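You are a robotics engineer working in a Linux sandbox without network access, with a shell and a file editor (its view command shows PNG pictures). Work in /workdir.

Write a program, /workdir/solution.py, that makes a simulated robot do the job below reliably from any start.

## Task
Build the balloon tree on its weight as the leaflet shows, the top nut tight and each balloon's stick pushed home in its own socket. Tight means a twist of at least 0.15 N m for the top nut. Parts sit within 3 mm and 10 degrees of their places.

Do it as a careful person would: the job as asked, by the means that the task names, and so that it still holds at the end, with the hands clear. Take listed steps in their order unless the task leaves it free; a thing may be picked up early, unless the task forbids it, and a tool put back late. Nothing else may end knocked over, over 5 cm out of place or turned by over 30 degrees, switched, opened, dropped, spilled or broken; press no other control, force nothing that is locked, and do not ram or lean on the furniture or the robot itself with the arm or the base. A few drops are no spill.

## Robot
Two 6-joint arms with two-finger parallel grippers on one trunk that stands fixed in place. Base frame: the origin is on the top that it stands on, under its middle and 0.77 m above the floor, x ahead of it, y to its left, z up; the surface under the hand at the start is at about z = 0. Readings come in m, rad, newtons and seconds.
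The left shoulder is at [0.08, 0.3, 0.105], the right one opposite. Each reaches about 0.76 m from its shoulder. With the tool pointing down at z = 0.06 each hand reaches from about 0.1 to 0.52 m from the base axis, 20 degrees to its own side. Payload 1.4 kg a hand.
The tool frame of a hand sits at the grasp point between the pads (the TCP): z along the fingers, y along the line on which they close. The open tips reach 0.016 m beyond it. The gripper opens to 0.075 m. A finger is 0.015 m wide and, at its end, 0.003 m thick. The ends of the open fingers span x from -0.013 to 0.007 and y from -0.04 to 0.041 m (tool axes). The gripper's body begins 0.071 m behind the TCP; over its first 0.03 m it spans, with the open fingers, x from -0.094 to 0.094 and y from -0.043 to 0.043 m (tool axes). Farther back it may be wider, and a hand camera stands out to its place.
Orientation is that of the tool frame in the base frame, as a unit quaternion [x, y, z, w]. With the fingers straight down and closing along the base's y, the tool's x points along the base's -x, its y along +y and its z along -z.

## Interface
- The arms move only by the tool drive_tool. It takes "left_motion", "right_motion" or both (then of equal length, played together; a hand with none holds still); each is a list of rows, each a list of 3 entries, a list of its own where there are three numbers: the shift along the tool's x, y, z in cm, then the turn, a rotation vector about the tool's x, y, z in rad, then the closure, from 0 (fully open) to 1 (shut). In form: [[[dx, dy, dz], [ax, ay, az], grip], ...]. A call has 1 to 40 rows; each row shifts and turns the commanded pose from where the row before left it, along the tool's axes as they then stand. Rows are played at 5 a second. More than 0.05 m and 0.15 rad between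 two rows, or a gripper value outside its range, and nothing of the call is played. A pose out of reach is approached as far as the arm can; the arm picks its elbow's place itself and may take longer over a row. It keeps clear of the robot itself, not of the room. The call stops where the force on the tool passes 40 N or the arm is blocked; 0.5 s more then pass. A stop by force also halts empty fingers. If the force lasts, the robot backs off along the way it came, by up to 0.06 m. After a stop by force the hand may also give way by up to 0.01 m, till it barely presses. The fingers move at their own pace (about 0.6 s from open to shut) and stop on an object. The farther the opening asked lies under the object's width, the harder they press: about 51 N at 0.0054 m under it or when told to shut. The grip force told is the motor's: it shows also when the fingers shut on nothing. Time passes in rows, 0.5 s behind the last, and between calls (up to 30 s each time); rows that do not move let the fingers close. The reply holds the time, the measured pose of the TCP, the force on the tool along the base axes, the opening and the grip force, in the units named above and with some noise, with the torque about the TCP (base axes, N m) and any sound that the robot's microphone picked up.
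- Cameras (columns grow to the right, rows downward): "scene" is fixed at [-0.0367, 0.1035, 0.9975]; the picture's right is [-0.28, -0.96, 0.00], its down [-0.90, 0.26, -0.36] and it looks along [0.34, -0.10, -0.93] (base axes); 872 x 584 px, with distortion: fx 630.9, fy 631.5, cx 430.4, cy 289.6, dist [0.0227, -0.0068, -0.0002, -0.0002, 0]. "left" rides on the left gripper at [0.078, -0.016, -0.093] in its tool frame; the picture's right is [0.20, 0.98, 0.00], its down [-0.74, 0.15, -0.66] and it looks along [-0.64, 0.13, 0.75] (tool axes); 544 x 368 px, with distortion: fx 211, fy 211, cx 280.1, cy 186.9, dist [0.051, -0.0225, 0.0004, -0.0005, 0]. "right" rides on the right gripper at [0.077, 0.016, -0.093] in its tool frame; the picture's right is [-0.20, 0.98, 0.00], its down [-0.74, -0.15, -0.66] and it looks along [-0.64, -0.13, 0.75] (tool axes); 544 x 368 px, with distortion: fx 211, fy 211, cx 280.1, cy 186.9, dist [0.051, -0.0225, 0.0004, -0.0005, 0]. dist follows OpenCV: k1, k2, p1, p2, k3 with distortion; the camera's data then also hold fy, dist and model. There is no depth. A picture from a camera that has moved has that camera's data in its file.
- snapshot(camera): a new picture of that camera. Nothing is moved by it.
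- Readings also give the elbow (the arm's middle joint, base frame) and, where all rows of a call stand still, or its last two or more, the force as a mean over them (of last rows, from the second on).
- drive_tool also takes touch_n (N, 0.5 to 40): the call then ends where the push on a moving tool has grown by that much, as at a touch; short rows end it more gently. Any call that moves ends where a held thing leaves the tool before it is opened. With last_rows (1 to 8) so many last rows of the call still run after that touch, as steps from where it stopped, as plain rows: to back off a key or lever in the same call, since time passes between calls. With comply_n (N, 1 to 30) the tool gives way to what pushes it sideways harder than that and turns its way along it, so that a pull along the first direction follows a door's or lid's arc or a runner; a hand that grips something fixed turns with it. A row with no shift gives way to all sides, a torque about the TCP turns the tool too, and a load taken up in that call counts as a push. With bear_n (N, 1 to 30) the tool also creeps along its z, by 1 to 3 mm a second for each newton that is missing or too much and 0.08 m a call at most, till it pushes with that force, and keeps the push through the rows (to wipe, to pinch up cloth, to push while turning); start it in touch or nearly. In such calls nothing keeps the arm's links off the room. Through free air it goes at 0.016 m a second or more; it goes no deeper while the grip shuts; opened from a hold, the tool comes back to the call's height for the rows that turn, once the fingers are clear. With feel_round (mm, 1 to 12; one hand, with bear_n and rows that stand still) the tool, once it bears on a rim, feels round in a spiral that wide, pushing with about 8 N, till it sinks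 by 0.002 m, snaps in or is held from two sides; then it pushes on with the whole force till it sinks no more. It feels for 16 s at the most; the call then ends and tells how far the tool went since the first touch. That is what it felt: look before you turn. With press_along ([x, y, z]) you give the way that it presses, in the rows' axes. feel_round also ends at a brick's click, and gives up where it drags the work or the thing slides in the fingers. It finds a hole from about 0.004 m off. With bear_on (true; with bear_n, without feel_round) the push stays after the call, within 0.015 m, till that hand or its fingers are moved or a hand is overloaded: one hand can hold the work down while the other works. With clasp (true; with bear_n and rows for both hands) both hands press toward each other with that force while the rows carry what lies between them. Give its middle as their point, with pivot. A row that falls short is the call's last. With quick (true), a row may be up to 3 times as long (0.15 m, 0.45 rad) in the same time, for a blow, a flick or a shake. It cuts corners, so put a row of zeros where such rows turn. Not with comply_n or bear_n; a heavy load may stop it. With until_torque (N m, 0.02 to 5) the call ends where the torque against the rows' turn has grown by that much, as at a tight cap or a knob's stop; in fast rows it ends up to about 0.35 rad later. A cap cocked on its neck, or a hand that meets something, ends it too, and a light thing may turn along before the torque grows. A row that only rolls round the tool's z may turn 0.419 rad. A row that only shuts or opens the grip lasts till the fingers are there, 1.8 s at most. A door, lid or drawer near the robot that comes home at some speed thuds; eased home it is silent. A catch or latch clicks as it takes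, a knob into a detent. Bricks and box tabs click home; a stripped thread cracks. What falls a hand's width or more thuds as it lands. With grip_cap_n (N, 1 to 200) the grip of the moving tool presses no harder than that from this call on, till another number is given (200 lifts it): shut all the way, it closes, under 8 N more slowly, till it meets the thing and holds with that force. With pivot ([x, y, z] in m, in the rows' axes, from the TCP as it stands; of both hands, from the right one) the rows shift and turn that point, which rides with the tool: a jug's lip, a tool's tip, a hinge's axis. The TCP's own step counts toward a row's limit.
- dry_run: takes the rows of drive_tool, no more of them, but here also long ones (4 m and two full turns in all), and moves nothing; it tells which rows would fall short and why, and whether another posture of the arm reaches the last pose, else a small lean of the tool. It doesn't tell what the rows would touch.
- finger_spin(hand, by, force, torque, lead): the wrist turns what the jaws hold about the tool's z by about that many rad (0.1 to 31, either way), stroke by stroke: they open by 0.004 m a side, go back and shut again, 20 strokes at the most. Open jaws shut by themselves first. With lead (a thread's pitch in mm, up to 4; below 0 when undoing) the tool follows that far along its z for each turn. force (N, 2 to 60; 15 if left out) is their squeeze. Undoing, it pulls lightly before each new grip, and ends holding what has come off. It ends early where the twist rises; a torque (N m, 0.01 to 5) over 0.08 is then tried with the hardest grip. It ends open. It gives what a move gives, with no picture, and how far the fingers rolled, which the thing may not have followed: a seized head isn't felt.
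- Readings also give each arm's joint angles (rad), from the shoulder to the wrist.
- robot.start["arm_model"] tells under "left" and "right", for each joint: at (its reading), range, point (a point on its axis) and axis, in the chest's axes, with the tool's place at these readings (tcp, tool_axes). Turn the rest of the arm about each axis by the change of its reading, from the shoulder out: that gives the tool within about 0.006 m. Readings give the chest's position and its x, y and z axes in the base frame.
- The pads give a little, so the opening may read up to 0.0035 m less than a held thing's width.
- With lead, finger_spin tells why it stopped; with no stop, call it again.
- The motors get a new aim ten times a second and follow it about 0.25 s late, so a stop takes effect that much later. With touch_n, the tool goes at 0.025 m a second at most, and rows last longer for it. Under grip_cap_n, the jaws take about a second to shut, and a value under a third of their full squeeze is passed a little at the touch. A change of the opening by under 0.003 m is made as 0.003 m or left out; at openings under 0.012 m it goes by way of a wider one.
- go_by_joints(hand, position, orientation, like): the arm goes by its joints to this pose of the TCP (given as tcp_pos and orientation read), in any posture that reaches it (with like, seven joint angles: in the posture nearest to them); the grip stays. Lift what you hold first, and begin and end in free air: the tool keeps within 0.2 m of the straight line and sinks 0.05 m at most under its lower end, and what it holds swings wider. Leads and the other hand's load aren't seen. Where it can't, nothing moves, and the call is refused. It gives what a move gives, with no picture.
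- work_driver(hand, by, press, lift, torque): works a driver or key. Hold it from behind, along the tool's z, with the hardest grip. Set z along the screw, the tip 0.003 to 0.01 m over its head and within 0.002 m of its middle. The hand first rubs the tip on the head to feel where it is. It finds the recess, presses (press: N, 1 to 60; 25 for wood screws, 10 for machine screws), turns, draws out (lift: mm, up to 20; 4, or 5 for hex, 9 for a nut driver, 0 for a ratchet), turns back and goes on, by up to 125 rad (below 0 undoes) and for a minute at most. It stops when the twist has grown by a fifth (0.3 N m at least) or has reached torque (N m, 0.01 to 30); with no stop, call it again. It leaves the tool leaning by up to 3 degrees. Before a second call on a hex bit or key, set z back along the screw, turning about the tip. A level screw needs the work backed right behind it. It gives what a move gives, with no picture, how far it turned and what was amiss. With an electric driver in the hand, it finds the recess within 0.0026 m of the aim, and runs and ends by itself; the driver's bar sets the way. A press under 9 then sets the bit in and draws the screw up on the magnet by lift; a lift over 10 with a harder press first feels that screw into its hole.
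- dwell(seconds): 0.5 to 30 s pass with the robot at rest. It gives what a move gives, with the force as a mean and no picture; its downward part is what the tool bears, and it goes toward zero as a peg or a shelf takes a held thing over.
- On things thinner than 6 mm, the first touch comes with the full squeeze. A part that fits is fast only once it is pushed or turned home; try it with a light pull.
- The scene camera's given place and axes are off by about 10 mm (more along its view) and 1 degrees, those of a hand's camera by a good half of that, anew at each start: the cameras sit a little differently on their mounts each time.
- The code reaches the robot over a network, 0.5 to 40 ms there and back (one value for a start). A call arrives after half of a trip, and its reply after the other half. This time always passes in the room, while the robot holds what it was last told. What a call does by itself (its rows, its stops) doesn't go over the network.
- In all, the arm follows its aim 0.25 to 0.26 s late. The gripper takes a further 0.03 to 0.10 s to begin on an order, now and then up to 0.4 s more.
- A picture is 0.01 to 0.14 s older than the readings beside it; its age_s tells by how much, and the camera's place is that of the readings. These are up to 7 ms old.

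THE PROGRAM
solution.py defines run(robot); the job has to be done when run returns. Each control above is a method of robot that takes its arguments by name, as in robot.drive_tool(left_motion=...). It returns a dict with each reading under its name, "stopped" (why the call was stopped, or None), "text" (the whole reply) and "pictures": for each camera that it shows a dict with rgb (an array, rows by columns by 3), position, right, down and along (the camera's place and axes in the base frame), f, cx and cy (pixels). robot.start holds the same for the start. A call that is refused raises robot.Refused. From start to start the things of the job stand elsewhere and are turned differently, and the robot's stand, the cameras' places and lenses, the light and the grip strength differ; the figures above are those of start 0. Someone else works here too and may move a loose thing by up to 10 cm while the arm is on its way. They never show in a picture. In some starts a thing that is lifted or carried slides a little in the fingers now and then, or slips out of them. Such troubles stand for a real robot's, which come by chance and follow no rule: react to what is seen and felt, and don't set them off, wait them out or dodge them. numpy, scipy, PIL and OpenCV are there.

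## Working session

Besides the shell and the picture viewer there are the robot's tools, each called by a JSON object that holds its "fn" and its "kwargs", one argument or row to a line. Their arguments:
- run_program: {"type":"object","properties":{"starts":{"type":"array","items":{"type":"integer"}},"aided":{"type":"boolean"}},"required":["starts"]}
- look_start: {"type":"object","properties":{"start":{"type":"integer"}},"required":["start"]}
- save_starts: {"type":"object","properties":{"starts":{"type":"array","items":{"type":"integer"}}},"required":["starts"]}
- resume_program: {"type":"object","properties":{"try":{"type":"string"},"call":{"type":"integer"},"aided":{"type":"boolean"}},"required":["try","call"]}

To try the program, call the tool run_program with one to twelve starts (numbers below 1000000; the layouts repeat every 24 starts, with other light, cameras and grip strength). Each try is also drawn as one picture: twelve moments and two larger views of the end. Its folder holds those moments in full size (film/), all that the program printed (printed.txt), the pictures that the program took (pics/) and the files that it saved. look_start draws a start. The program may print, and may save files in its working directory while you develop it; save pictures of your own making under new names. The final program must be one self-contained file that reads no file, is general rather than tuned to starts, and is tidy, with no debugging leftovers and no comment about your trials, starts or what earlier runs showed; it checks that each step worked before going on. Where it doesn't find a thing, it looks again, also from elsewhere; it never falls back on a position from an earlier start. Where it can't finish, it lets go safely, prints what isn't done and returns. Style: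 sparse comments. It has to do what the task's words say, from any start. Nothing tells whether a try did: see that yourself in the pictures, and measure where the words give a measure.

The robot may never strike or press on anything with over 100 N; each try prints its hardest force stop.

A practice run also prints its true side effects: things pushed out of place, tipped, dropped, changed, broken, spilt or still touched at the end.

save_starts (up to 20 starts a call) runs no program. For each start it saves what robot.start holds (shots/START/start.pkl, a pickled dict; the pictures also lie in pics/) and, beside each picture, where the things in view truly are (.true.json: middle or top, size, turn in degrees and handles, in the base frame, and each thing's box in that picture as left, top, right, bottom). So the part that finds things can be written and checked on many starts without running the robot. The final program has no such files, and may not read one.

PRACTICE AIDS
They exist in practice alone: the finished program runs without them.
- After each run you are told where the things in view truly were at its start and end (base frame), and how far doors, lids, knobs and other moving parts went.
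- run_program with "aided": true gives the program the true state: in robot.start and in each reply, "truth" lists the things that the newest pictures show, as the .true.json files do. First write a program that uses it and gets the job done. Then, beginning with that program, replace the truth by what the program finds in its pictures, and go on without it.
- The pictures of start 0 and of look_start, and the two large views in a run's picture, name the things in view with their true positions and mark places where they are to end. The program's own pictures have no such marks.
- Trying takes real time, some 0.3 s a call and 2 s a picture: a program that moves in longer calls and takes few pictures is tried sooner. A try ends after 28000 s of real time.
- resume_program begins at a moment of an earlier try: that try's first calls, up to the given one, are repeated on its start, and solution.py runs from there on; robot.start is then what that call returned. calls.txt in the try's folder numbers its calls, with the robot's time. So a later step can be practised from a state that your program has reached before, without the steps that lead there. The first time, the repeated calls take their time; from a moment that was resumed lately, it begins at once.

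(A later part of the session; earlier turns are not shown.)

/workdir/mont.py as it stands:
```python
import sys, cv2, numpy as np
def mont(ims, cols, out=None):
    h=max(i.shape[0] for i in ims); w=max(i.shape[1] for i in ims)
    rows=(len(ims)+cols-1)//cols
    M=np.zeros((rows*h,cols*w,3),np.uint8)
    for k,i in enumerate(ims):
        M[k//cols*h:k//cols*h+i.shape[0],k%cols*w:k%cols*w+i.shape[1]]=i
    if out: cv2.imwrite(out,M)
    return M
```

```bash
cd /workdir; cat > kin0.py <<'E'
import numpy as np, pickle
from scipy.spatial.transform import Rotation as Ro
np.set_printoptions(precision=5,suppress=True,linewidth=200)
for s in [0,1,4,9]:
  d=pickle.load(open(f'shots/{s}/start.pkl','rb'))
  print(d['chest position'],d['chest axes'])
  for h in ['left','right']:
    m=d['arm_model'][h]
    P=np.array(m['point']);A=np.array(m['axis']);at=np.array(m['at']);tcp=np.array(m['tcp']);R=np.array(m['tool_axes'])
    goal=np.array([0,0,0,np.pi/2,0,np.pi/2,0])
    for j in range(7):
        if j==2: continue
        r=Ro.from_rotvec(A[j]/np.linalg.norm(A[j])*(goal[j]-at[j])).as_matrix()
        P[j+1:]=(P[j+1:]-P[j])@r.T+P[j];A[j+1:]=A[j+1:]@r.T;tcp=r@(tcp-P[j])+P[j];R=R@r.T
    print(h,P[[0,1,3,4,5,6]].round(4).tolist(),tcp,R.round(3).tolist())
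E
python3 kin0.py
```

```text
[0.0, -0.0001, 0.1049] [[1.0, 0.0, 0.0], [0.0, 1.0, 0.0], [0.0, 0.0, 1.0]]
left [[0.06, 0.3, -0.0409], [0.08, 0.3, 0.0], [0.0799, 0.3, 0.264], [0.325, 0.3, 0.3241], [0.3991, 0.3, 0.3635], [0.4343, 0.3, 0.3241]] [0.56533 0.30004 0.2801 ] [[0.0, 0.0, -1.0], [-0.0, 1.0, 0.0], [1.0, 0.0, 0.0]]
right [[0.06, -0.3, -0.0409], [0.08, -0.3, -0.0], [0.08, -0.3, 0.264], [0.325, -0.2999, 0.3241], [0.3989, -0.3, 0.3635], [0.4343, -0.2999, 0.3241]] [ 0.56524 -0.29992  0.28005] [[0.0, 0.0, -1.0], [-0.0, 1.0, -0.0], [1.0, 0.0, 0.0]]
[-0.0001, -0.0, 0.105] [[1.0, 0.0, 0.0], [0.0, 1.0, 0.0], [0.0, 0.0, 1.0]]
left [[0.06, 0.3, -0.0409], [0.08, 0.3, 0.0], [0.08, 0.3, 0.264], [0.3251, 0.3, 0.324], [0.399, 0.3, 0.3635], [0.4344, 0.3, 0.324]] [0.56529 0.29998 0.27991] [[-0.0, 0.0, -1.0], [0.0, 1.0, 0.0], [1.0, 0.0, -0.0]]
right [[0.06, -0.3, -0.0409], [0.08, -0.3, 0.0], [0.08, -0.3, 0.264], [0.325, -0.3, 0.3241], [0.3991, -0.3, 0.3636], [0.4343, -0.3, 0.3241]] [ 0.56535 -0.29996  0.28004] [[0.0, 0.0, -1.0], [-0.0, 1.0, 0.0], [1.0, 0.0, 0.0]]
[-0.0001, -0.0001, 0.1051] [[1.0, 0.0, 0.0], [0.0, 1.0, 0.0], [0.0, 0.0, 1.0]]
left [[0.06, 0.3, -0.0409], [0.08, 0.3, 0.0], [0.08, 0.2999, 0.2641], [0.325, 0.2999, 0.324], [0.399, 0.3, 0.3635], [0.4342, 0.3, 0.324]] [0.56522 0.30002 0.27998] [[-0.0, -0.0, -1.0], [0.0, 1.0, -0.0], [1.0, -0.0, -0.0]]
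right [[0.06, -0.3, -0.0409], [0.08, -0.3, -0.0], [0.08, -0.3, 0.264], [0.3249, -0.3, 0.324], [0.3989, -0.3, 0.3636], [0.4342, -0.3, 0.3241]] [ 0.56522 -0.30001  0.28009] [[-0.0, -0.0, -1.0], [0.0, 1.0, -0.0], [1.0, -0.0, -0.0]]
[0.0, -0.0001, 0.1048] [[1.0, 0.0, 0.0], [0.0, 1.0, 0.0], [0.0, 0.0, 1.0]]
left [[0.06, 0.3, -0.0409], [0.08, 0.3, 0.0], [0.08, 0.2999, 0.264], [0.325, 0.3, 0.324], [0.399, 0.3, 0.3635], [0.4343, 0.3, 0.324]] [0.56537 0.3     0.27997] [[-0.0, -0.0, -1.0], [0.0, 1.0, -0.0], [1.0, -0.0, -0.0]]
right [[0.06, -0.3, -0.0409], [0.08, -0.2999, -0.0], [0.08, -0.3, 0.264], [0.325, -0.3, 0.324], [0.399, -0.3, 0.3636], [0.4343, -0.3, 0.3241]] [ 0.56528 -0.29993  0.28005] [[-0.0, 0.0, -1.0], [-0.0, 1.0, 0.0], [1.0, 0.0, -0.0]]
```

```bash
mkdir -p /workdir/src; cd /workdir; cat > src/a_geom.py <<'E'
import time

import cv2
import numpy as np
from scipy import ndimage, optimize
from scipy.spatial.transform import Rotation

PI = np.pi
EX, EY, EZ = np.eye(3)


# ---------------------------------------------------------------- geometry

def unit(v):
    v = np.asarray(v, float)
    return v / np.maximum(np.linalg.norm(v, axis=-1, keepdims=True), 1e-12)


def norm(v):
    return np.linalg.norm(v, axis=-1)


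def wrap(a, period=2 * PI):
    return (a + period / 2) % period - period / 2


def axis_turn(k, a):
    a = np.asarray(a, float)
    R = np.zeros(a.shape + (3, 3))
    i, j = (k + 1) % 3, (k + 2) % 3
    R[..., k, k] = 1
    R[..., i, i] = R[..., j, j] = np.cos(a)
    R[..., j, i] = np.sin(a)
    R[..., i, j] = -R[..., j, i]
    return R


def rx(a):
    return axis_turn(0, a)


def ry(a):
    return axis_turn(1, a)


def rz(a):
    return axis_turn(2, a)


def rexp(v):
    return cv2.Rodrigues(np.asarray(v, float).reshape(3, 1))[0]


def rlog(R):
    return Rotation.from_matrix(R).as_rotvec()


def pose(R=None, p=(0, 0, 0)):
    R = np.eye(3) if R is None else np.asarray(R, float)
    p = np.asarray(p, float)
    T = np.zeros(np.broadcast_shapes(R.shape[:-2], p.shape[:-1]) + (4, 4))
    T[..., :3, :3], T[..., :3, 3], T[..., 3, 3] = R, p, 1
    return T


def inv(T):
    Rt = np.swapaxes(T[..., :3, :3], -1, -2)
    return pose(Rt, -(Rt @ T[..., :3, 3:])[..., 0])


def apply(T, P):
    return np.asarray(P, float) @ np.swapaxes(T[..., :3, :3], -1, -2) + (
        T[..., None, :3, 3] if T.ndim > 2 else T[:3, 3])


def shifted(T, d):
    return pose(None, d) @ T


def twist(x):
    return pose(rexp(x[3:]), x[:3])


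def untwist(T):
    return np.r_[T[:3, 3], rlog(T[:3, :3])]


def frame(z, x):
    z = unit(z)
    y = unit(np.cross(z, x))
    return np.stack([np.cross(y, z), y, np.broadcast_to(z, y.shape)], -1)


def swing(a, b):
    """The shortest rotation that takes direction a to direction b."""
    n = np.cross(unit(a), unit(b))
    return rexp(unit(n) * np.arctan2(norm(n), unit(a) @ unit(b)))


def angle(a, b):
    return np.arccos(np.clip(np.sum(unit(a) * unit(b), -1), -1, 1))


def heading(v):
    return np.arctan2(v[..., 1], v[..., 0])


def blend(A, B, s):
    w = rlog(A[:3, :3].T @ B[:3, :3])
    return pose(A[:3, :3] @ rexp(w * s), A[:3, 3] + s * (B[:3, 3] - A[:3, 3]))


# ---------------------------------------------------------------- arm kinematics

BASE = np.array([0.06, -0.3, 0.105])
UPPER, FOREARM, WRIST = 0.264, np.array([-0.06, 0, 0.245]), 0.074
TCP = np.array([0.044, 0, 0.1663])
Q_LOW = np.array([-2.583, -1.536, 0.035, -1.536, 0.035, -2.059])
Q_HIGH = np.array([3.019, 2.059, 3.054, 1.536, 3.107, 2.059])
MIRROR = np.diag([1., -1, 1, 1])


def mirrored(hand, T):
    return MIRROR @ T @ MIRROR if hand == 'left' else T


def links(hand, q):
    """Frames of the six links; the last one is the tool's."""
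    q = np.asarray(q, float)
    R1 = rz(q[..., 0])
    R2 = R1 @ ry(q[..., 1])
    R3 = R2 @ ry(q[..., 2])
    R4 = R3 @ ry(q[..., 3])
    R5 = R4 @ rx(q[..., 4] - PI / 2)
    R6 = R5 @ rz(q[..., 5])
    p2 = BASE + 0.02 * R1[..., 0]
    p3 = p2 + UPPER * R2[..., 2]
    p4 = p3 + R3 @ FOREARM
    p5 = p4 + WRIST * R4[..., 2]
    chain = zip((R1, R2, R3, R4, R5, R6), (BASE, p2, p3, p4, p5, p5 + R6 @ TCP))
    return [mirrored(hand, pose(R, p)) for R, p in chain]


def fk(hand, q):
    return links(hand, q)[5]


def ik(hand, T):
    """Joint angles for tool poses, and how far (rad) they stay inside their ranges."""
    T = mirrored(hand, T)
    R = T[..., :3, :3]
    w = T[..., :3, 3] - R @ TCP - BASE
    q1 = heading(w)
    L = rz(-q1) @ R
    side = -np.arcsin(np.clip(L[..., 1, 2], -1, 1))
    pitch = wrap(np.arctan2(L[..., 0, 2], L[..., 2, 2]) - 2) + 2
    M = rx(-side) @ ry(-pitch) @ L
    q6 = np.arctan2(M[..., 1, 0], M[..., 0, 0])
    r = np.hypot(w[..., 0], w[..., 1]) - 0.02 - WRIST * np.sin(pitch)
    z = w[..., 2] - WRIST * np.cos(pitch)
    fore = norm(FOREARM)
    c = (r * r + z * z - UPPER ** 2 - fore ** 2) / (2 * UPPER * fore)
    bend = np.arccos(np.clip(c, -1, 1))
    q2 = np.arctan2(r, z) - np.arctan2(fore * np.sin(bend), UPPER + fore * np.cos(bend))
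    q3 = bend + np.arctan2(-FOREARM[0], FOREARM[2])
    q = np.stack([q1, q2, q3, pitch - q2 - q3, side + PI / 2, q6], -1)
    slack = np.minimum(q - Q_LOW, Q_HIGH - q).min(-1)
    return q, np.minimum(slack, np.minimum(bend - 0.25, 1 - c))


def jacobian(hand, q):
    """Shift and turn of the tool (base axes) for each joint."""
    T = fk(hand, np.vstack([q, q + 1e-5 * np.eye(6)]))
    turn = Rotation.from_matrix(T[1:, :3, :3] @ T[0, :3, :3].T).as_rotvec()
    return np.hstack([T[1:, :3, 3] - T[0, :3, 3], turn]).T / 1e-5
E
cat > dev.py <<'E'
import glob,sys,pickle,json,os
def load(g, upto='zz'):
    for f in sorted(glob.glob('/workdir/src/*.py')):
        if os.path.basename(f)[:len(upto)]<=upto: exec(compile(open(f).read(),f,'exec'),g)
    g['np'].set_printoptions(precision=4,suppress=True,linewidth=200)
E
python3 -c "
import dev,pickle; dev.load(globals())
for s in [0,1,4,9]:
  d=pickle.load(open(f'shots/{s}/start.pkl','rb'))
  for h in ['left','right']:
    q=np.delete(d['arm_model'][h]['at'],2); T=fk(h,q)
    print(T[:3,3]-d[h+'_tcp_pos'],rlog(T[:3,:3].T@Rotation.from_quat(d[h+'_orientation']).as_matrix()),ik(h,T)[0]-q)
q=np.array([0.543, -0.028, 1.569, 1.161, 1.791, 0.436]);T=fk('right',q);print(T[:3,3],Rotation.from_matrix(T[:3,:3]).as_quat(),ik('right',T))
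# reach: highest TCP for given tool pitch
for pit in [0,10,20,30,45,60,90]:
  out=[]
  for r in [0.1,0.15,0.2,0.25,0.3,0.35,0.4,0.45,0.5,0.55]:
    zs=np.arange(-0.02,0.6,0.005);T=pose(ry(PI-np.radians(pit)),np.c_[zs*0+0.06+r,zs*0-0.3,zs]);q,sl=ik('right',T);ok=zs[sl>0.03]
    out.append('%5.2f-%4.2f'%(ok.min(),ok.max()) if len(ok) else '    --    ')
  print(pit,*out)
"
```

```text
[-0.0003  0.0001  0.    ] [ 0.0002  0.001  -0.0008] [ 0. -0.  0. -0.  0.  0.]
[ 0.     -0.0001  0.    ] [0.0007 0.0002 0.0007] [ 0. -0.  0. -0.  0.  0.]
[-0.0001  0.     -0.    ] [ 0.0001  0.001  -0.0005] [-0.  0. -0.  0.  0. -0.]
[-0.0001  0.0001  0.0001] [ 0.0004 -0.0011 -0.0007] [-0. -0.  0.  0.  0. -0.]
[-0.0001  0.0002  0.0001] [ 0.0009  0.0005 -0.0004] [ 0. -0.  0. -0.  0.  0.]
[ 0.     -0.0002 -0.0002] [ 0.0003 -0.0001 -0.0005] [-0. -0.  0. -0.  0. -0.]
[ 0. -0.  0.] [-0.0004  0.0008 -0.0007] [ 0. -0.  0. -0.  0.  0.]
[-0.0002 -0.0001  0.0001] [-0.0001  0.0014  0.0007] [-0. -0.  0.  0.  0. -0.]
[ 0.345  -0.1492  0.2017] [-0.0279  0.9699  0.0073  0.2417] (array([ 0.543, -0.028,  1.569,  1.161,  1.791,  0.436]), np.float64(0.3750000000000002))
0 -0.02-0.14 -0.02-0.16 -0.02-0.17 -0.02-0.17 -0.02-0.16 -0.02-0.14 -0.02-0.11 -0.02-0.05     --         --    
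10 -0.02-0.16 -0.02-0.19 -0.02-0.21 -0.02-0.21 -0.02-0.21 -0.02-0.19 -0.02-0.17 -0.02-0.13 -0.02-0.03     --    
20 -0.02-0.18 -0.02-0.22 -0.02-0.24 -0.02-0.25 -0.02-0.25 -0.02-0.24 -0.02-0.23 -0.02-0.19 -0.02-0.13 -0.02-0.01
30 -0.02-0.22 -0.02-0.26 -0.02-0.28 -0.02-0.30 -0.02-0.30 -0.02-0.30 -0.02-0.28 -0.02-0.25 -0.02-0.20 -0.02-0.12
45  0.07-0.28  0.00-0.33 -0.01-0.35 -0.02-0.37 -0.02-0.37 -0.02-0.37 -0.02-0.35 -0.02-0.32 -0.02-0.28 -0.02-0.23
60     --      0.11-0.41  0.04-0.43  0.03-0.44 -0.02-0.45 -0.02-0.44 -0.02-0.42 -0.02-0.40 -0.02-0.37 -0.02-0.32
90     --         --      0.23-0.57  0.16-0.57  0.15-0.57  0.09-0.56  0.08-0.55  0.06-0.54  0.03-0.51 -0.02-0.48
```

```bash
cd /workdir; cat > exp0.py <<'E'
import dev,pickle,json; dev.load(globals(),'a')
CAM={'left':pose(frame([-0.643,0.133,0.754],[0.203,0.979,0]),[0.0775,-0.016,-0.0938]),
     'right':pose(frame([-0.643,-0.133,0.754],[-0.203,0.979,0]),[0.0775,0.016,-0.0929])}
class Bot:
    def __init__(s,robot):
        s.r=robot; s.last=robot.start; s.log=[]; s.shots=[]
        s.cmd={h:s.T(h) for h in('left','right')}; s.grip={'left':0,'right':0}
    def q(s,h): return np.delete(s.last[h+'_joint angles'],2)
    def T(s,h): return pose(Rotation.from_quat(s.last[h+'_orientation']).as_matrix(),s.last[h+'_tcp_pos'])
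    def play(s,h,Ts,grip=None,**kw):
        if grip is not None: s.grip[h]=grip
        rows=[]
        for T in Ts:
            d=untwist(inv(s.cmd[h])@T); rows.append([list(map(float,d[:3]*100)),list(map(float,d[3:])),float(s.grip[h])]); s.cmd[h]=T
        for i in range(0,len(rows),40):
            s.last=s.r.drive_tool(**{h+'_motion':rows[i:i+40]},**kw)
            if s.last['stopped']: print('STOP',s.last['stopped']); break
        s.log.append(dict(h=h,qc=ik(h,s.cmd[h])[0],q=s.q(h),f=s.last[h+'_ft_force'],m=s.last[h+'_wrist_torque'],t=s.last['t']))
        return s.last
    def goq(s,h,q,extra=()):
        q0=ik(h,s.cmd[h])[0]; n=1
        while True:
            Ts=fk(h,q0+np.linspace(0,1,n+1)[:,None]*(q-q0))
            D=np.array([untwist(inv(a)@b) for a,b in zip(Ts,Ts[1:])])
            if norm(D[:,:3]).max()<0.04 and norm(D[:,3:]).max()<0.14: break
            n+=1
        return s.play(h,list(Ts[1:])+list(extra))
    def go(s,h,T):
        q,sl=ik(h,T)
        if sl<0: print('unreachable',q); return
        return s.goq(h,q,[T])
    def line(s,h,T,step=0.02,**kw):
        d=untwist(inv(s.cmd[h])@T); n=int(max(norm(d[:3])/step,norm(d[3:])/0.12))+1
        return s.play(h,[blend(s.cmd[h],T,k/n) for k in range(1,n+1)],**kw)
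    def snap(s,c,tag=''):
        r=s.r.snapshot(camera=c); p=r['pictures'][c]
        s.shots.append(dict(cam=c,tag=tag,pic=p,truth=r.get('truth'),state={k:v for k,v in s.last.items() if k not in('pictures','truth','text')}))
        return p
    def save(s): pickle.dump(dict(log=s.log,shots=s.shots),open('data.pkl','wb'))
def view(h,eye,target,up=-0.35):
    best=None
    for a in np.linspace(-PI,PI,73):
        C=pose(frame(np.array(target)-eye,[0.1,1,0])@rz(a)@rx(up),eye)
        T=C@inv(CAM[h]); q,sl=ik(h,T)
        sc=min(sl,0.15)*10-abs(q[5])*0.2-abs(q[4]-PI/2)*0.3
        if best is None or sc>best[0]: best=(sc,T,sl)
    print('view',eye,'tcp',best[1][:3,3],'z',best[1][:3,2],'slack',round(best[2],2))
    return best[1]
E
cat > solution.py <<'E'
import sys; sys.path.insert(0,'/workdir')
from exp0 import *
def run(robot):
    b=Bot(robot); h='right'
    rng=np.random.default_rng(0)
    q0=ik(h,pose(ry(PI-0.6),[0.34,-0.3,0.24]))[0]
    b.goq(h,q0)
    for i in range(10):
        b.goq(h,q0+rng.uniform(-.2,.2,6)*[1,.5,.5,1,1,1]); l=b.log[-1]; print('move ',l['q']-l['qc'],l['f'],l['m'])
        qc=l['qc']
        b.play(h,[b.cmd[h]]*2); l=b.log[-1]; print('rest ',l['q']-l['qc'])
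        amp=np.array([.02,.02,.02,.02,.02,.02])
        b.play(h,[fk(h,qc+amp*(-1)**k*(1-k/8)) for k in range(9)]); l=b.log[-1]; print('dith ',l['q']-l['qc'],l['f'],l['m'])
    for eye,t in [([0.40,-0.10,0.27],[0.6,-0.1,0.14]),([0.44,-0.17,0.16],[0.57,-0.18,0.05]),([0.44,-0.06,0.17],[0.57,-0.03,0.05]),([0.46,-0.15,0.23],[0.6,-0.15,0.13])]:
        T=view(h,np.array(eye),t,-0.45)
        b.go(h,T); b.snap(h)
    b.save()
E
python3 -c "
from exp0 import *
for eye,t in [([0.40,-0.10,0.27],[0.6,-0.1,0.14]),([0.44,-0.17,0.16],[0.57,-0.18,0.05]),([0.44,-0.06,0.17],[0.57,-0.03,0.05]),([0.46,-0.15,0.23],[0.6,-0.15,0.13])]:
    T=view('right',np.array(eye),t,-0.45)
import pickle
for s,px in [(3,[(393,129),(690,135)]),(13,[(393,188),(690,190)]),(18,[(398,166),(660,130)]),(12,[(462,143),(720,225)]),(1,[(270,196),(478,148)])]:
  p=pickle.load(open(f'shots/{s}/start.pkl','rb'))['pictures']['scene']
  for u,v in px:
    d=p['along']+p['right']*(u-p['cx'])/p['f']+p['down']*(v-p['cy'])/p['f']; print(s,p['position']-d*p['position'][2]/d[2])
"
```

```text
view [ 0.4  -0.1   0.27] tcp [ 0.5195 -0.1161  0.2511] z [ 0.6724  0.0817 -0.7357] slack 0.17
view [ 0.44 -0.17  0.16] tcp [ 0.5577 -0.1753  0.1283] z [ 0.5649 -0.0628 -0.8228] slack 0.32
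view [ 0.44 -0.06  0.17] tcp [ 0.5554 -0.0581  0.1303] z [ 0.5195  0.2455 -0.8185] slack 0.19
view [ 0.46 -0.15  0.23] tcp [ 0.5776 -0.1705  0.2046] z [ 0.6444  0.104  -0.7576] slack 0.16
3 [0.5277 0.1011 0.    ]
3 [ 0.4974 -0.3364  0.    ]
13 [0.5169 0.1174 0.    ]
13 [ 0.5208 -0.3206  0.    ]
18 [0.5432 0.0846 0.    ]
18 [ 0.5949 -0.3414  0.    ]
12 [0.5512 0.1122 0.    ]
12 [ 0.5369 -0.2804  0.    ]
1 [0.6069 0.2458 0.    ]
1 [ 0.4588 -0.1467  0.    ]
```

```bash
cd /workdir; python3 - <<'E'
s=open('solution.py').read()
s=s.replace("[([0.40,-0.10,0.27],[0.6,-0.1,0.14]),([0.44,-0.17,0.16],[0.57,-0.18,0.05]),([0.44,-0.06,0.17],[0.57,-0.03,0.05]),([0.46,-0.15,0.23],[0.6,-0.15,0.13])]","[([0.40,-0.10,0.28],[0.6,-0.1,0.14]),([0.41,-0.20,0.18],[0.54,-0.2,0.05]),([0.41,-0.13,0.24],[0.58,-0.13,0.14]),([0.43,-0.04,0.28],[0.6,-0.04,0.2]),([0.43,-0.2,0.28],[0.6,-0.2,0.2]),([0.33,-0.2,0.2],[0.37,-0.18,0.03]),([0.2,-0.22,0.2],[0.25,-0.24,0.03]),([0.25,-0.12,0.26],[0.36,0,0.08])]")
open('solution.py','w').write(s)
E
python3 -c "
from exp0 import *
for eye,t in [([0.40,-0.10,0.28],[0.6,-0.1,0.14]),([0.41,-0.20,0.18],[0.54,-0.2,0.05]),([0.41,-0.13,0.24],[0.58,-0.13,0.14]),([0.43,-0.04,0.28],[0.6,-0.04,0.2]),([0.43,-0.2,0.28],[0.6,-0.2,0.2]),([0.33,-0.2,0.2],[0.37,-0.18,0.03]),([0.2,-0.22,0.2],[0.25,-0.24,0.03]),([0.25,-0.12,0.26],[0.36,0,0.08])]:
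    T=view('right',np.array(eye),t,-0.45)
"
```

```text
view [ 0.4  -0.1   0.28] tcp [ 0.5167 -0.1246  0.2541] z [ 0.6573  0.1246 -0.7433] slack 0.2
view [ 0.41 -0.2   0.18] tcp [ 0.5248 -0.1991  0.1386] z [ 0.496  -0.0046 -0.8683] slack 0.4
view [ 0.41 -0.13  0.24] tcp [ 0.5313 -0.1236  0.2284] z [ 0.699  -0.0328 -0.7143] slack 0.2
view [ 0.43 -0.04  0.28] tcp [ 0.5486 -0.0678  0.2726] z [ 0.7782  0.141  -0.612 ] slack 0.15
view [ 0.43 -0.2   0.28] tcp [ 0.5515 -0.2111  0.2788] z [ 0.7634  0.0565 -0.6435] slack 0.23
view [ 0.33 -0.2   0.2 ] tcp [ 0.4055 -0.1924  0.1044] z [-0.0363  0.1351 -0.9902] slack 0.16
view [ 0.2  -0.22  0.2 ] tcp [ 0.2784 -0.2152  0.1066] z [ 0.0296 -0.1958 -0.9802] slack 0.25
view [ 0.25 -0.12  0.26] tcp [ 0.3259 -0.0368  0.2129] z [ 0.3063  0.3321 -0.8921] slack 0.34
```

{"fn": "run_program", "kwargs": {
  "starts": [13]
}}

```text
start 13: the program ran to its end; ended at 61 s after 47 calls; force stops 0; side effects: none; picture: runs/005_start13/film.png
truly, at the start (base frame, m): balloon weight middle [0.362, -0.001, 0.064], turned -37.0 degrees; pegged bow middle [0.23, -0.263, 0.025], turned -90.0 degrees; spacer sleeve middle [0.22, -0.322, 0.012], turned -40.0 degrees; four-socket hub middle [0.38, -0.181, 0.032], turned -90.0 degrees; spacer sleeve middle [0.475, -0.264, 0.012], turned 161.0 degrees; two-socket hub middle [0.262, -0.163, 0.031], turned 70.0 degrees; pink heart balloon middle [0.272, 0.318, 0.073], turned -90.0 degrees; pink heart balloon middle [0.344, 0.176, 0.073], turned -90.0 degrees; teal round balloon middle [0.154, 0.299, 0.012], turned 23.0 degrees; teal round balloon middle [0.416, 0.209, 0.076], turned -89.0 degrees; purple heart balloon middle [0.2, 0.175, 0.073], turned -90.0 degrees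; purple heart balloon middle [0.348, 0.282, 0.073], turned -93.0 degrees; gold star balloon middle [0.412, 0.3, 0.034], turned 77.0 degrees; top nut middle [0.295, -0.33, 0.013], turned -77.0 degrees; balloon block middle [0.31, 0.246, 0.011], turned -90.0 degrees; hub board middle [0.305, -0.218, 0.009], turned -90.0 degrees
truly, at the end (base frame, m): balloon weight middle [0.362, -0.001, 0.064], turned -37.0 degrees; pegged bow middle [0.23, -0.263, 0.025], turned -90.0 degrees; spacer sleeve middle [0.22, -0.322, 0.012], turned -40.0 degrees; four-socket hub middle [0.38, -0.181, 0.032], turned -90.0 degrees; two-socket hub middle [0.262, -0.163, 0.031], turned 70.0 degrees; pink heart balloon middle [0.272, 0.318, 0.073], turned -90.0 degrees; pink heart balloon middle [0.344, 0.176, 0.073], turned -90.0 degrees; teal round balloon middle [0.154, 0.299, 0.012], turned 23.0 degrees; teal round balloon middle [0.416, 0.209, 0.076], turned -89.0 degrees; purple heart balloon middle [0.2, 0.175, 0.073], turned -90.0 degrees; purple heart balloon middle [0.348, 0.282, 0.073], turned -93.0 degrees; gold star balloon middle [0.412, 0.3, 0.034], turned 77.0 degrees; top nut middle [0.295, -0.33, 0.013], turned -77.0 degrees; balloon block middle [0.31, 0.246, 0.011], turned -90.0 degrees; hub board middle [0.305, -0.218, 0.009], turned -90.0 degrees; balloon tree leaflet middle [0.605, -0.083, 0.133], turned -88.0 degrees
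0.0001  0.0004] [0.7, 0.4, 1.2] [-0.01, 0.16, 0.09]
move  [ 0.0171 -0.0155  0.021   0.018   0.033  -0.0099] [-2.5, 0.6, -5.2] [-0.02, 0.19, -0.01]
rest  [ 0.0141 -0.0115  0.016   0.016   0.019  -0.0069]
dith  [ 0.0011 -0.0015  0.009   0.016   0.007   0.0001] [0.5, 1.7, -0.4] [-0.06, 0.14, 0.0]
move  [-0.0132  0.0083 -0.0118 -0.0386 -0.003  -0.0022] [2.5, -0.6, 3.9] [0.02, -0.09, -0.01]
rest  [-0.0132  0.0063 -0.0068 -0.0226 -0.003  -0.0022]
dith  [-0.0022  0.0063 -0.0028 -0.0106 -0.003  -0.0012] [1.2, -0.9, 0.5] [0.0, -0.06, 0.04]
move  [-0.0024  0.0053  0.0206  0.0231  0.0181  0.0219] [-0.9, -0.7, -3.7] [-0.04, 0.13, -0.08]
rest  [-0.0024  0.0053  0.0186  0.0181  0.0141  0.0099]
dith  [0.0036 0.0053 0.0106 0.0151 0.0091 0.0079] [-0.9, 0.5, -2.6] [-0.01, 0.1, -0.06]
move  [ 0.0077 -0.0108 -0.0172  0.0436 -0.0044  0.0053] [0.0, 0.5, 1.9] [0.03, 0.12, -0.03]
rest  [ 0.0077 -0.0108 -0.0152  0.0226 -0.0024  0.0053]
dith  [-0.0033  0.0002 -0.0132  0.0116 -0.0024  0.0013] [0.5, 0.8, 3.1] [0.0, 0.1, -0.02]
move  [-0.0007  0.0055  0.0203 -0.0494  0.0293 -0.0233] [-1.1, -2.0, -3.7] [-0.1, -0.15, 0.05]
rest  [-0.0007  0.0015  0.0203 -0.0244  0.0133 -0.0073]
dith  [ 0.0023  0.0015  0.0183 -0.0164  0.0083  0.0027] [-1.7, -0.5, -4.7] [-0.05, -0.04, -0.03]
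move  [ 0.0044 -0.0045 -0.0188  0.037  -0.0264  0.0266] [1.0, 0.6, 3.5] [0.11, 0.1, -0.02]
rest  [ 0.0024 -0.0045 -0.0188  0.017  -0.0114  0.0086]
dith  [-0.0016 -0.0015 -0.0048  0.012  -0.0054  0.0036] [1.5, -0.7, 2.1] [0.08, 0.11, -0.02]
move  [-0.0134  0.003   0.0315 -0.0448  0.0279  0.0042] [-0.3, -0.1, -3.9] [-0.06, -0.14, -0.1]
rest  [-0.0114  0.001   0.0315 -0.0258  0.0069  0.0042]
dith  [ 0.0026  0.001   0.0205 -0.0148  0.0079  0.0042] [-2.1, -0.6, -5.8] [-0.01, -0.07, 0.05]
view [ 0.4  -0.1   0.28] tcp [ 0.5167 -0.1246  0.2541] z [ 0.6573  0.1246 -0.7433] slack 0.2
view [ 0.41 -0.2   0.18] tcp [ 0.5248 -0.1991  0.1386] z [ 0.496  -0.0046 -0.8683] slack 0.4
view [ 0.41 -0.13  0.24] tcp [ 0.5313 -0.1236  0.2284] z [ 0.699  -0.0328 -0.7143] slack 0.2
view [ 0.43 -0.04  0.28] tcp [ 0.5486 -0.0678  0.2726] z [ 0.7782  0.141  -0.612 ] slack 0.15
view [ 0.43 -0.2   0.28] tcp [ 0.5515 -0.2111  0.2788] z [ 0.7634  0.0565 -0.6435] slack 0.23
view [ 0.33 -0.2   0.2 ] tcp [ 0.4055 -0.1924  0.1044] z [-0.0363  0.1351 -0.9902] slack 0.16
view [ 0.2  -0.22  0.2 ] tcp [ 0.2784 -0.2152  0.1066] z [ 0.0296 -0.1958 -0.9802] slack 0.25
view [ 0.25 -0.12  0.26] tcp [ 0.3259 -0.0368  0.2129] z [ 0.3063  0.3321 -0.8921] slack 0.34
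```

```bash
cd /workdir; head -12 runs/005_start13/printed.txt; python3 -c "
from mont import *
import pickle
D=pickle.load(open('runs/005_start13/data.pkl','rb'))
ims=[cv2.resize(s['pic']['rgb'][::-1,::-1,::-1],None,fx=1.75,fy=1.75,interpolation=cv2.INTER_CUBIC) for s in D['shots']]
mont(ims[:4],2,'v/a.png');mont(ims[4:],2,'v/b.png')
"
```

```text
move  [-0.0058  0.0121  0.0154  0.0351 -0.0221 -0.0251] [0.2, -2.1, -2.8] [0.0, 0.11, 0.11]
rest  [-0.0038  0.0101  0.0134  0.0231 -0.0101 -0.0081]
dith  [ 0.0042  0.0071  0.0134  0.0101 -0.0001  0.0009] [0.9, 1.6, 0.4] [0.03, 0.09, -0.04]
move  [ 0.0093 -0.0158 -0.0051 -0.0283  0.0009  0.0229] [-0.4, 1.6, 2.3] [0.04, -0.08, -0.11]
rest  [ 0.0093 -0.0118 -0.0051 -0.0163  0.0009  0.0119]
dith  [ 0.0043 -0.0028 -0.0011 -0.0093  0.0009  0.0089] [-0.3, 1.2, 0.2] [-0.06, -0.05, -0.02]
move  [-0.003   0.0103 -0.0143  0.0235 -0.0091 -0.0146] [3.5, -1.2, 6.4] [-0.02, 0.16, 0.12]
rest  [-0.003   0.0103 -0.0143  0.0205 -0.0071 -0.0046]
dith  [ 0.005   0.0083 -0.0023  0.0165 -0.0001  0.0004] [0.7, 0.4, 1.2] [-0.01, 0.16, 0.09]
move  [ 0.0171 -0.0155  0.021   0.018   0.033  -0.0099] [-2.5, 0.6, -5.2] [-0.02, 0.19, -0.01]
rest  [ 0.0141 -0.0115  0.016   0.016   0.019  -0.0069]
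dith  [ 0.0011 -0.0015  0.009   0.016   0.007   0.0001] [0.5, 1.7, -0.4] [-0.06, 0.14, 0.0]
```

View /workdir/v/a.png

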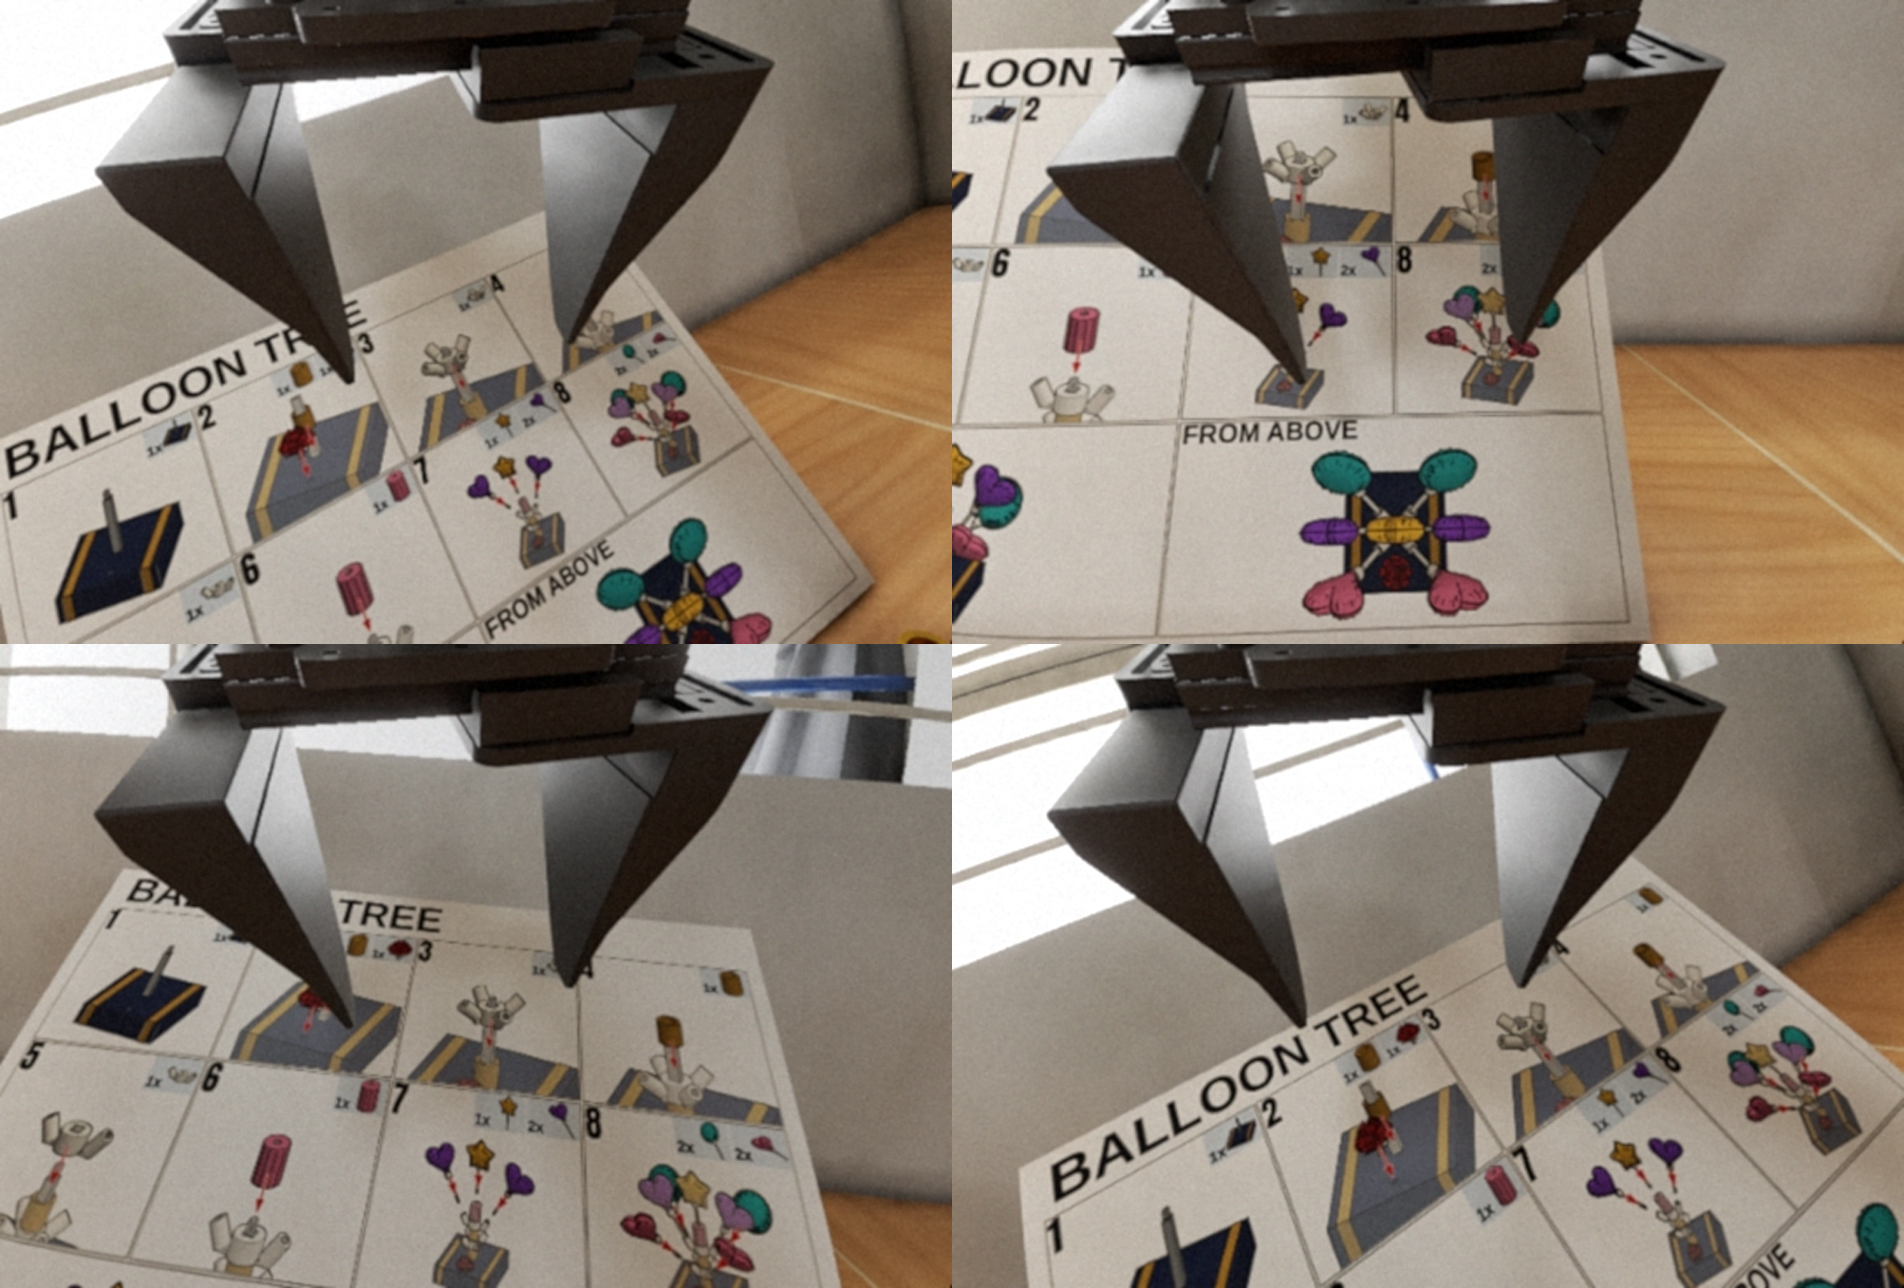

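View /workdir/v/b.png

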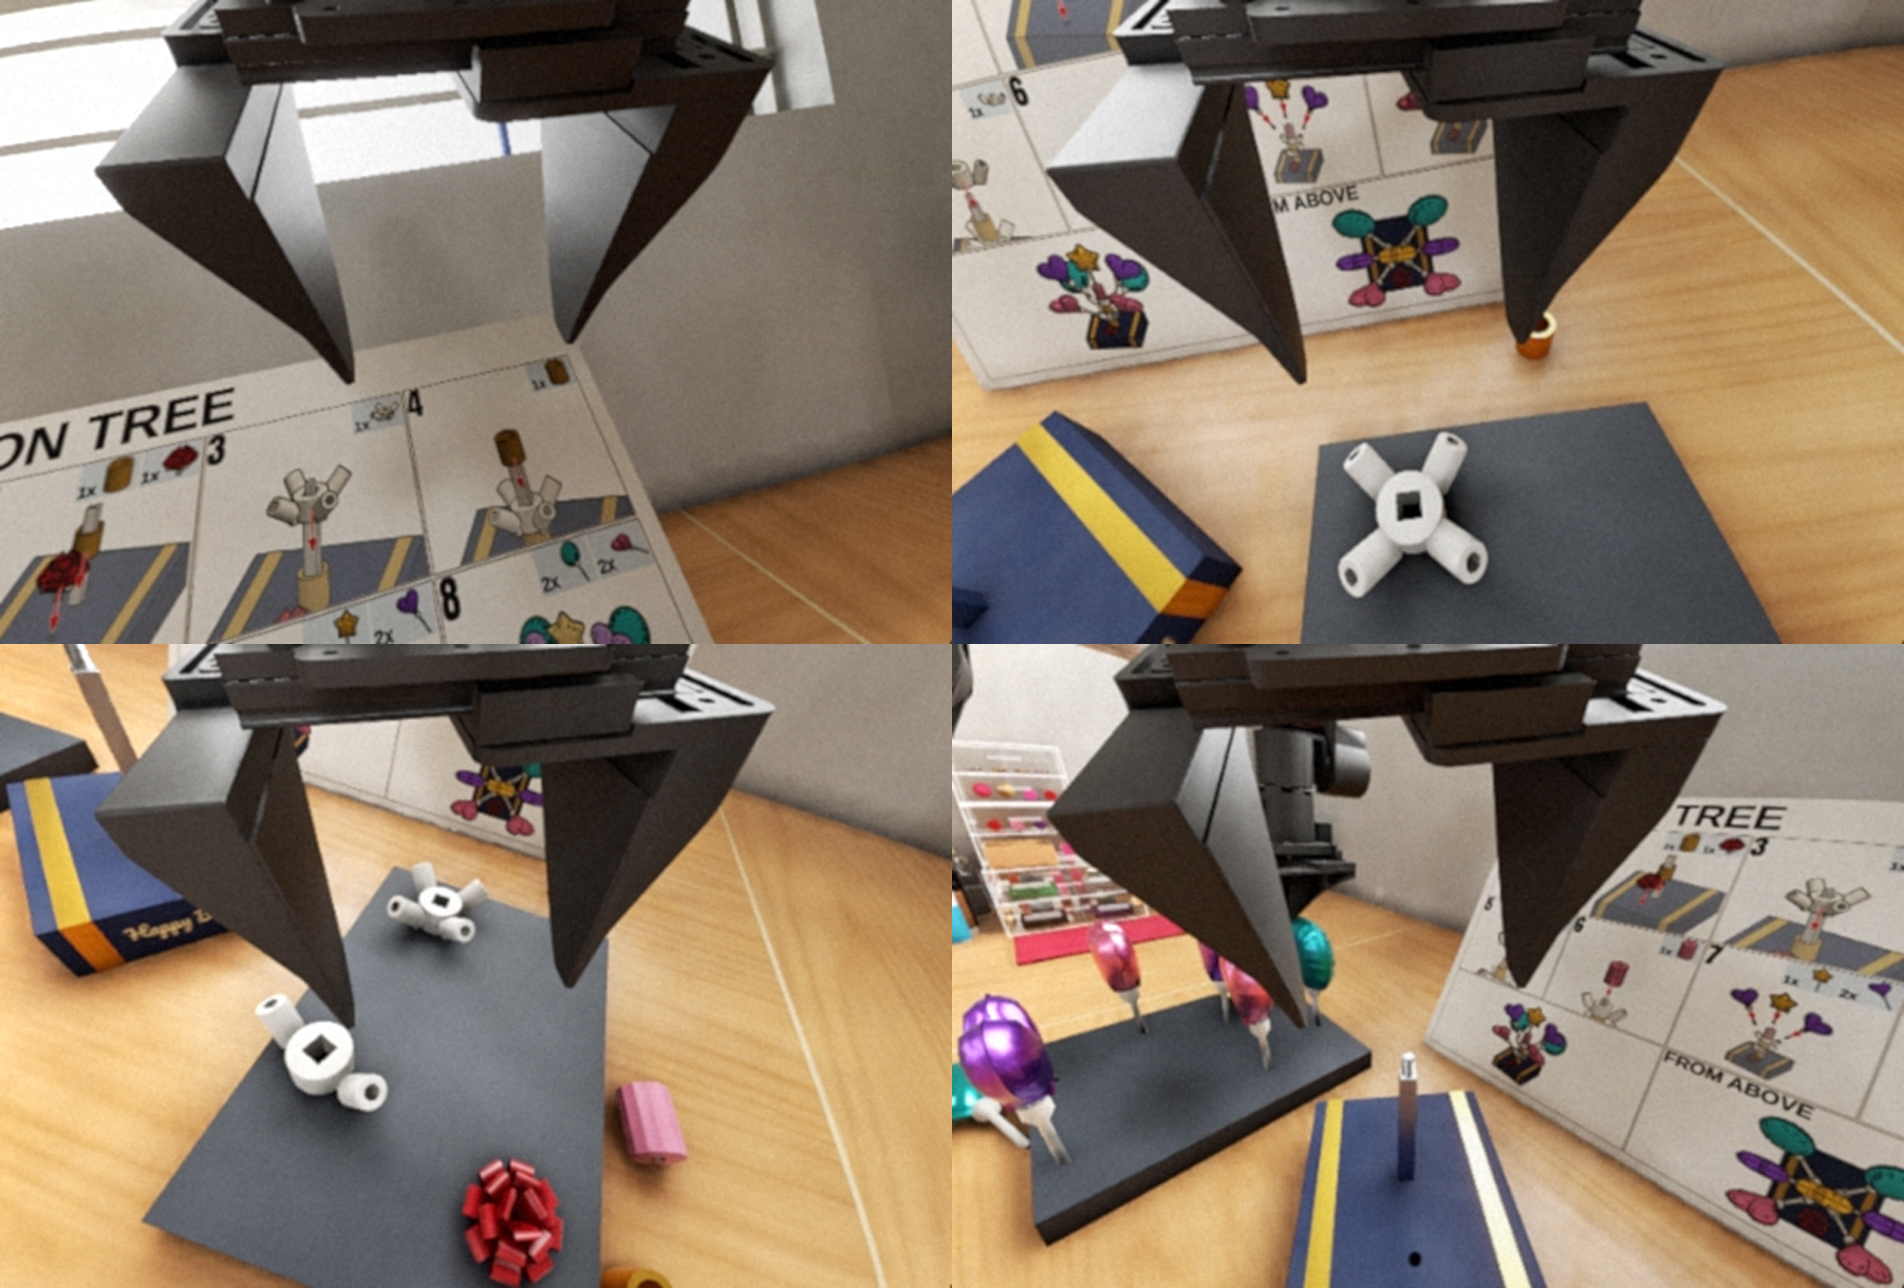

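```bash
cd /workdir; cat >> exp0.py <<'E'
HULL=np.array([[0,.045,.016],[0,-.045,.016],[.1,0,-.085],[.1,0,-.11]]+[[x,y,-.07] for x in(-.095,0) for y in(-.1,.1)]+[[-.12,0,-.17]])
def safe(h,q):
    P=apply(fk(h,q),HULL)
    floor=np.where((P[...,1]>-0.16),0.17,0.075)
    side=P[...,1]*(1 if h=='left' else -1)
    return ((P[...,2]>floor)&(P[...,0]<0.47+0.4*P[...,2])&(side>-0.08)&(np.hypot(P[...,0]-0.02,P[...,1])>0.1)).all(-1)
def random_views(h,n,rng,q0):
    out=[];sg=1 if h=='left' else -1
    while len(out)<n:
        q=rng.uniform([-.2,-.6,.8,.2,.9,-1.7],[1.1,.9,2.3,1.45,2.2,1.7])
        if out and np.abs(q-q0).max()>1.3: continue
        C=fk(h,q)@CAM[h]; d=C[:3,:3]@unit([0,-.45,1])
        if d[2]>-0.55 or C[2,3]>0.36: continue
        t=C[:3,3]-d*C[2,3]/d[2]
        if not(0.2<t[0]<0.55 and -0.1<t[1]*sg<0.3): continue
        if not safe(h,q0+np.linspace(0,1,20)[:,None]*(q-q0)).all(): continue
        out.append(q);q0=q
    return out
E
cat > solution.py <<'E'
import sys; sys.path.insert(0,'/workdir')
from exp0 import *
def run(robot):
    b=Bot(robot)
    rng=np.random.default_rng(int(abs(robot.start['pictures']['scene']['position'][0])*1e4))
    park={}
    for h,sg in(('left',1),('right',-1)):
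        p=b.T(h)[:3,3]
        b.line(h,pose(ry(PI-0.15),p+[0,0,0.035]))
        b.line(h,pose(ry(PI-0.6),[p[0],p[1],0.26]))
        park[h]=ik(h,pose(ry(PI-0.6),[0.36,0.33*sg,0.27]))[0]
        b.goq(h,park[h])
    b.snap('scene')
    for h in('right','left'):
        for q in random_views(h,36,rng,park[h]):
            b.goq(h,q,[fk(h,q)]*2); b.snap(h)
        b.goq(h,park[h])
    b.save()
E
python3 -c "
from exp0 import *
t=time.time()
for h,sg in(('left',1),('right',-1)):
  print(np.array(random_views(h,36,np.random.default_rng(0),ik(h,pose(ry(PI-0.6),[0.36,0.33*sg,0.27]))[0])).std(0),time.time()-t)
"
```

```text
[0.3903 0.2548 0.2569 0.1129 0.3243 0.7094] 0.2810089588165283
[0.3711 0.2443 0.2881 0.1565 0.3009 0.836 ] 0.39043378829956055
```

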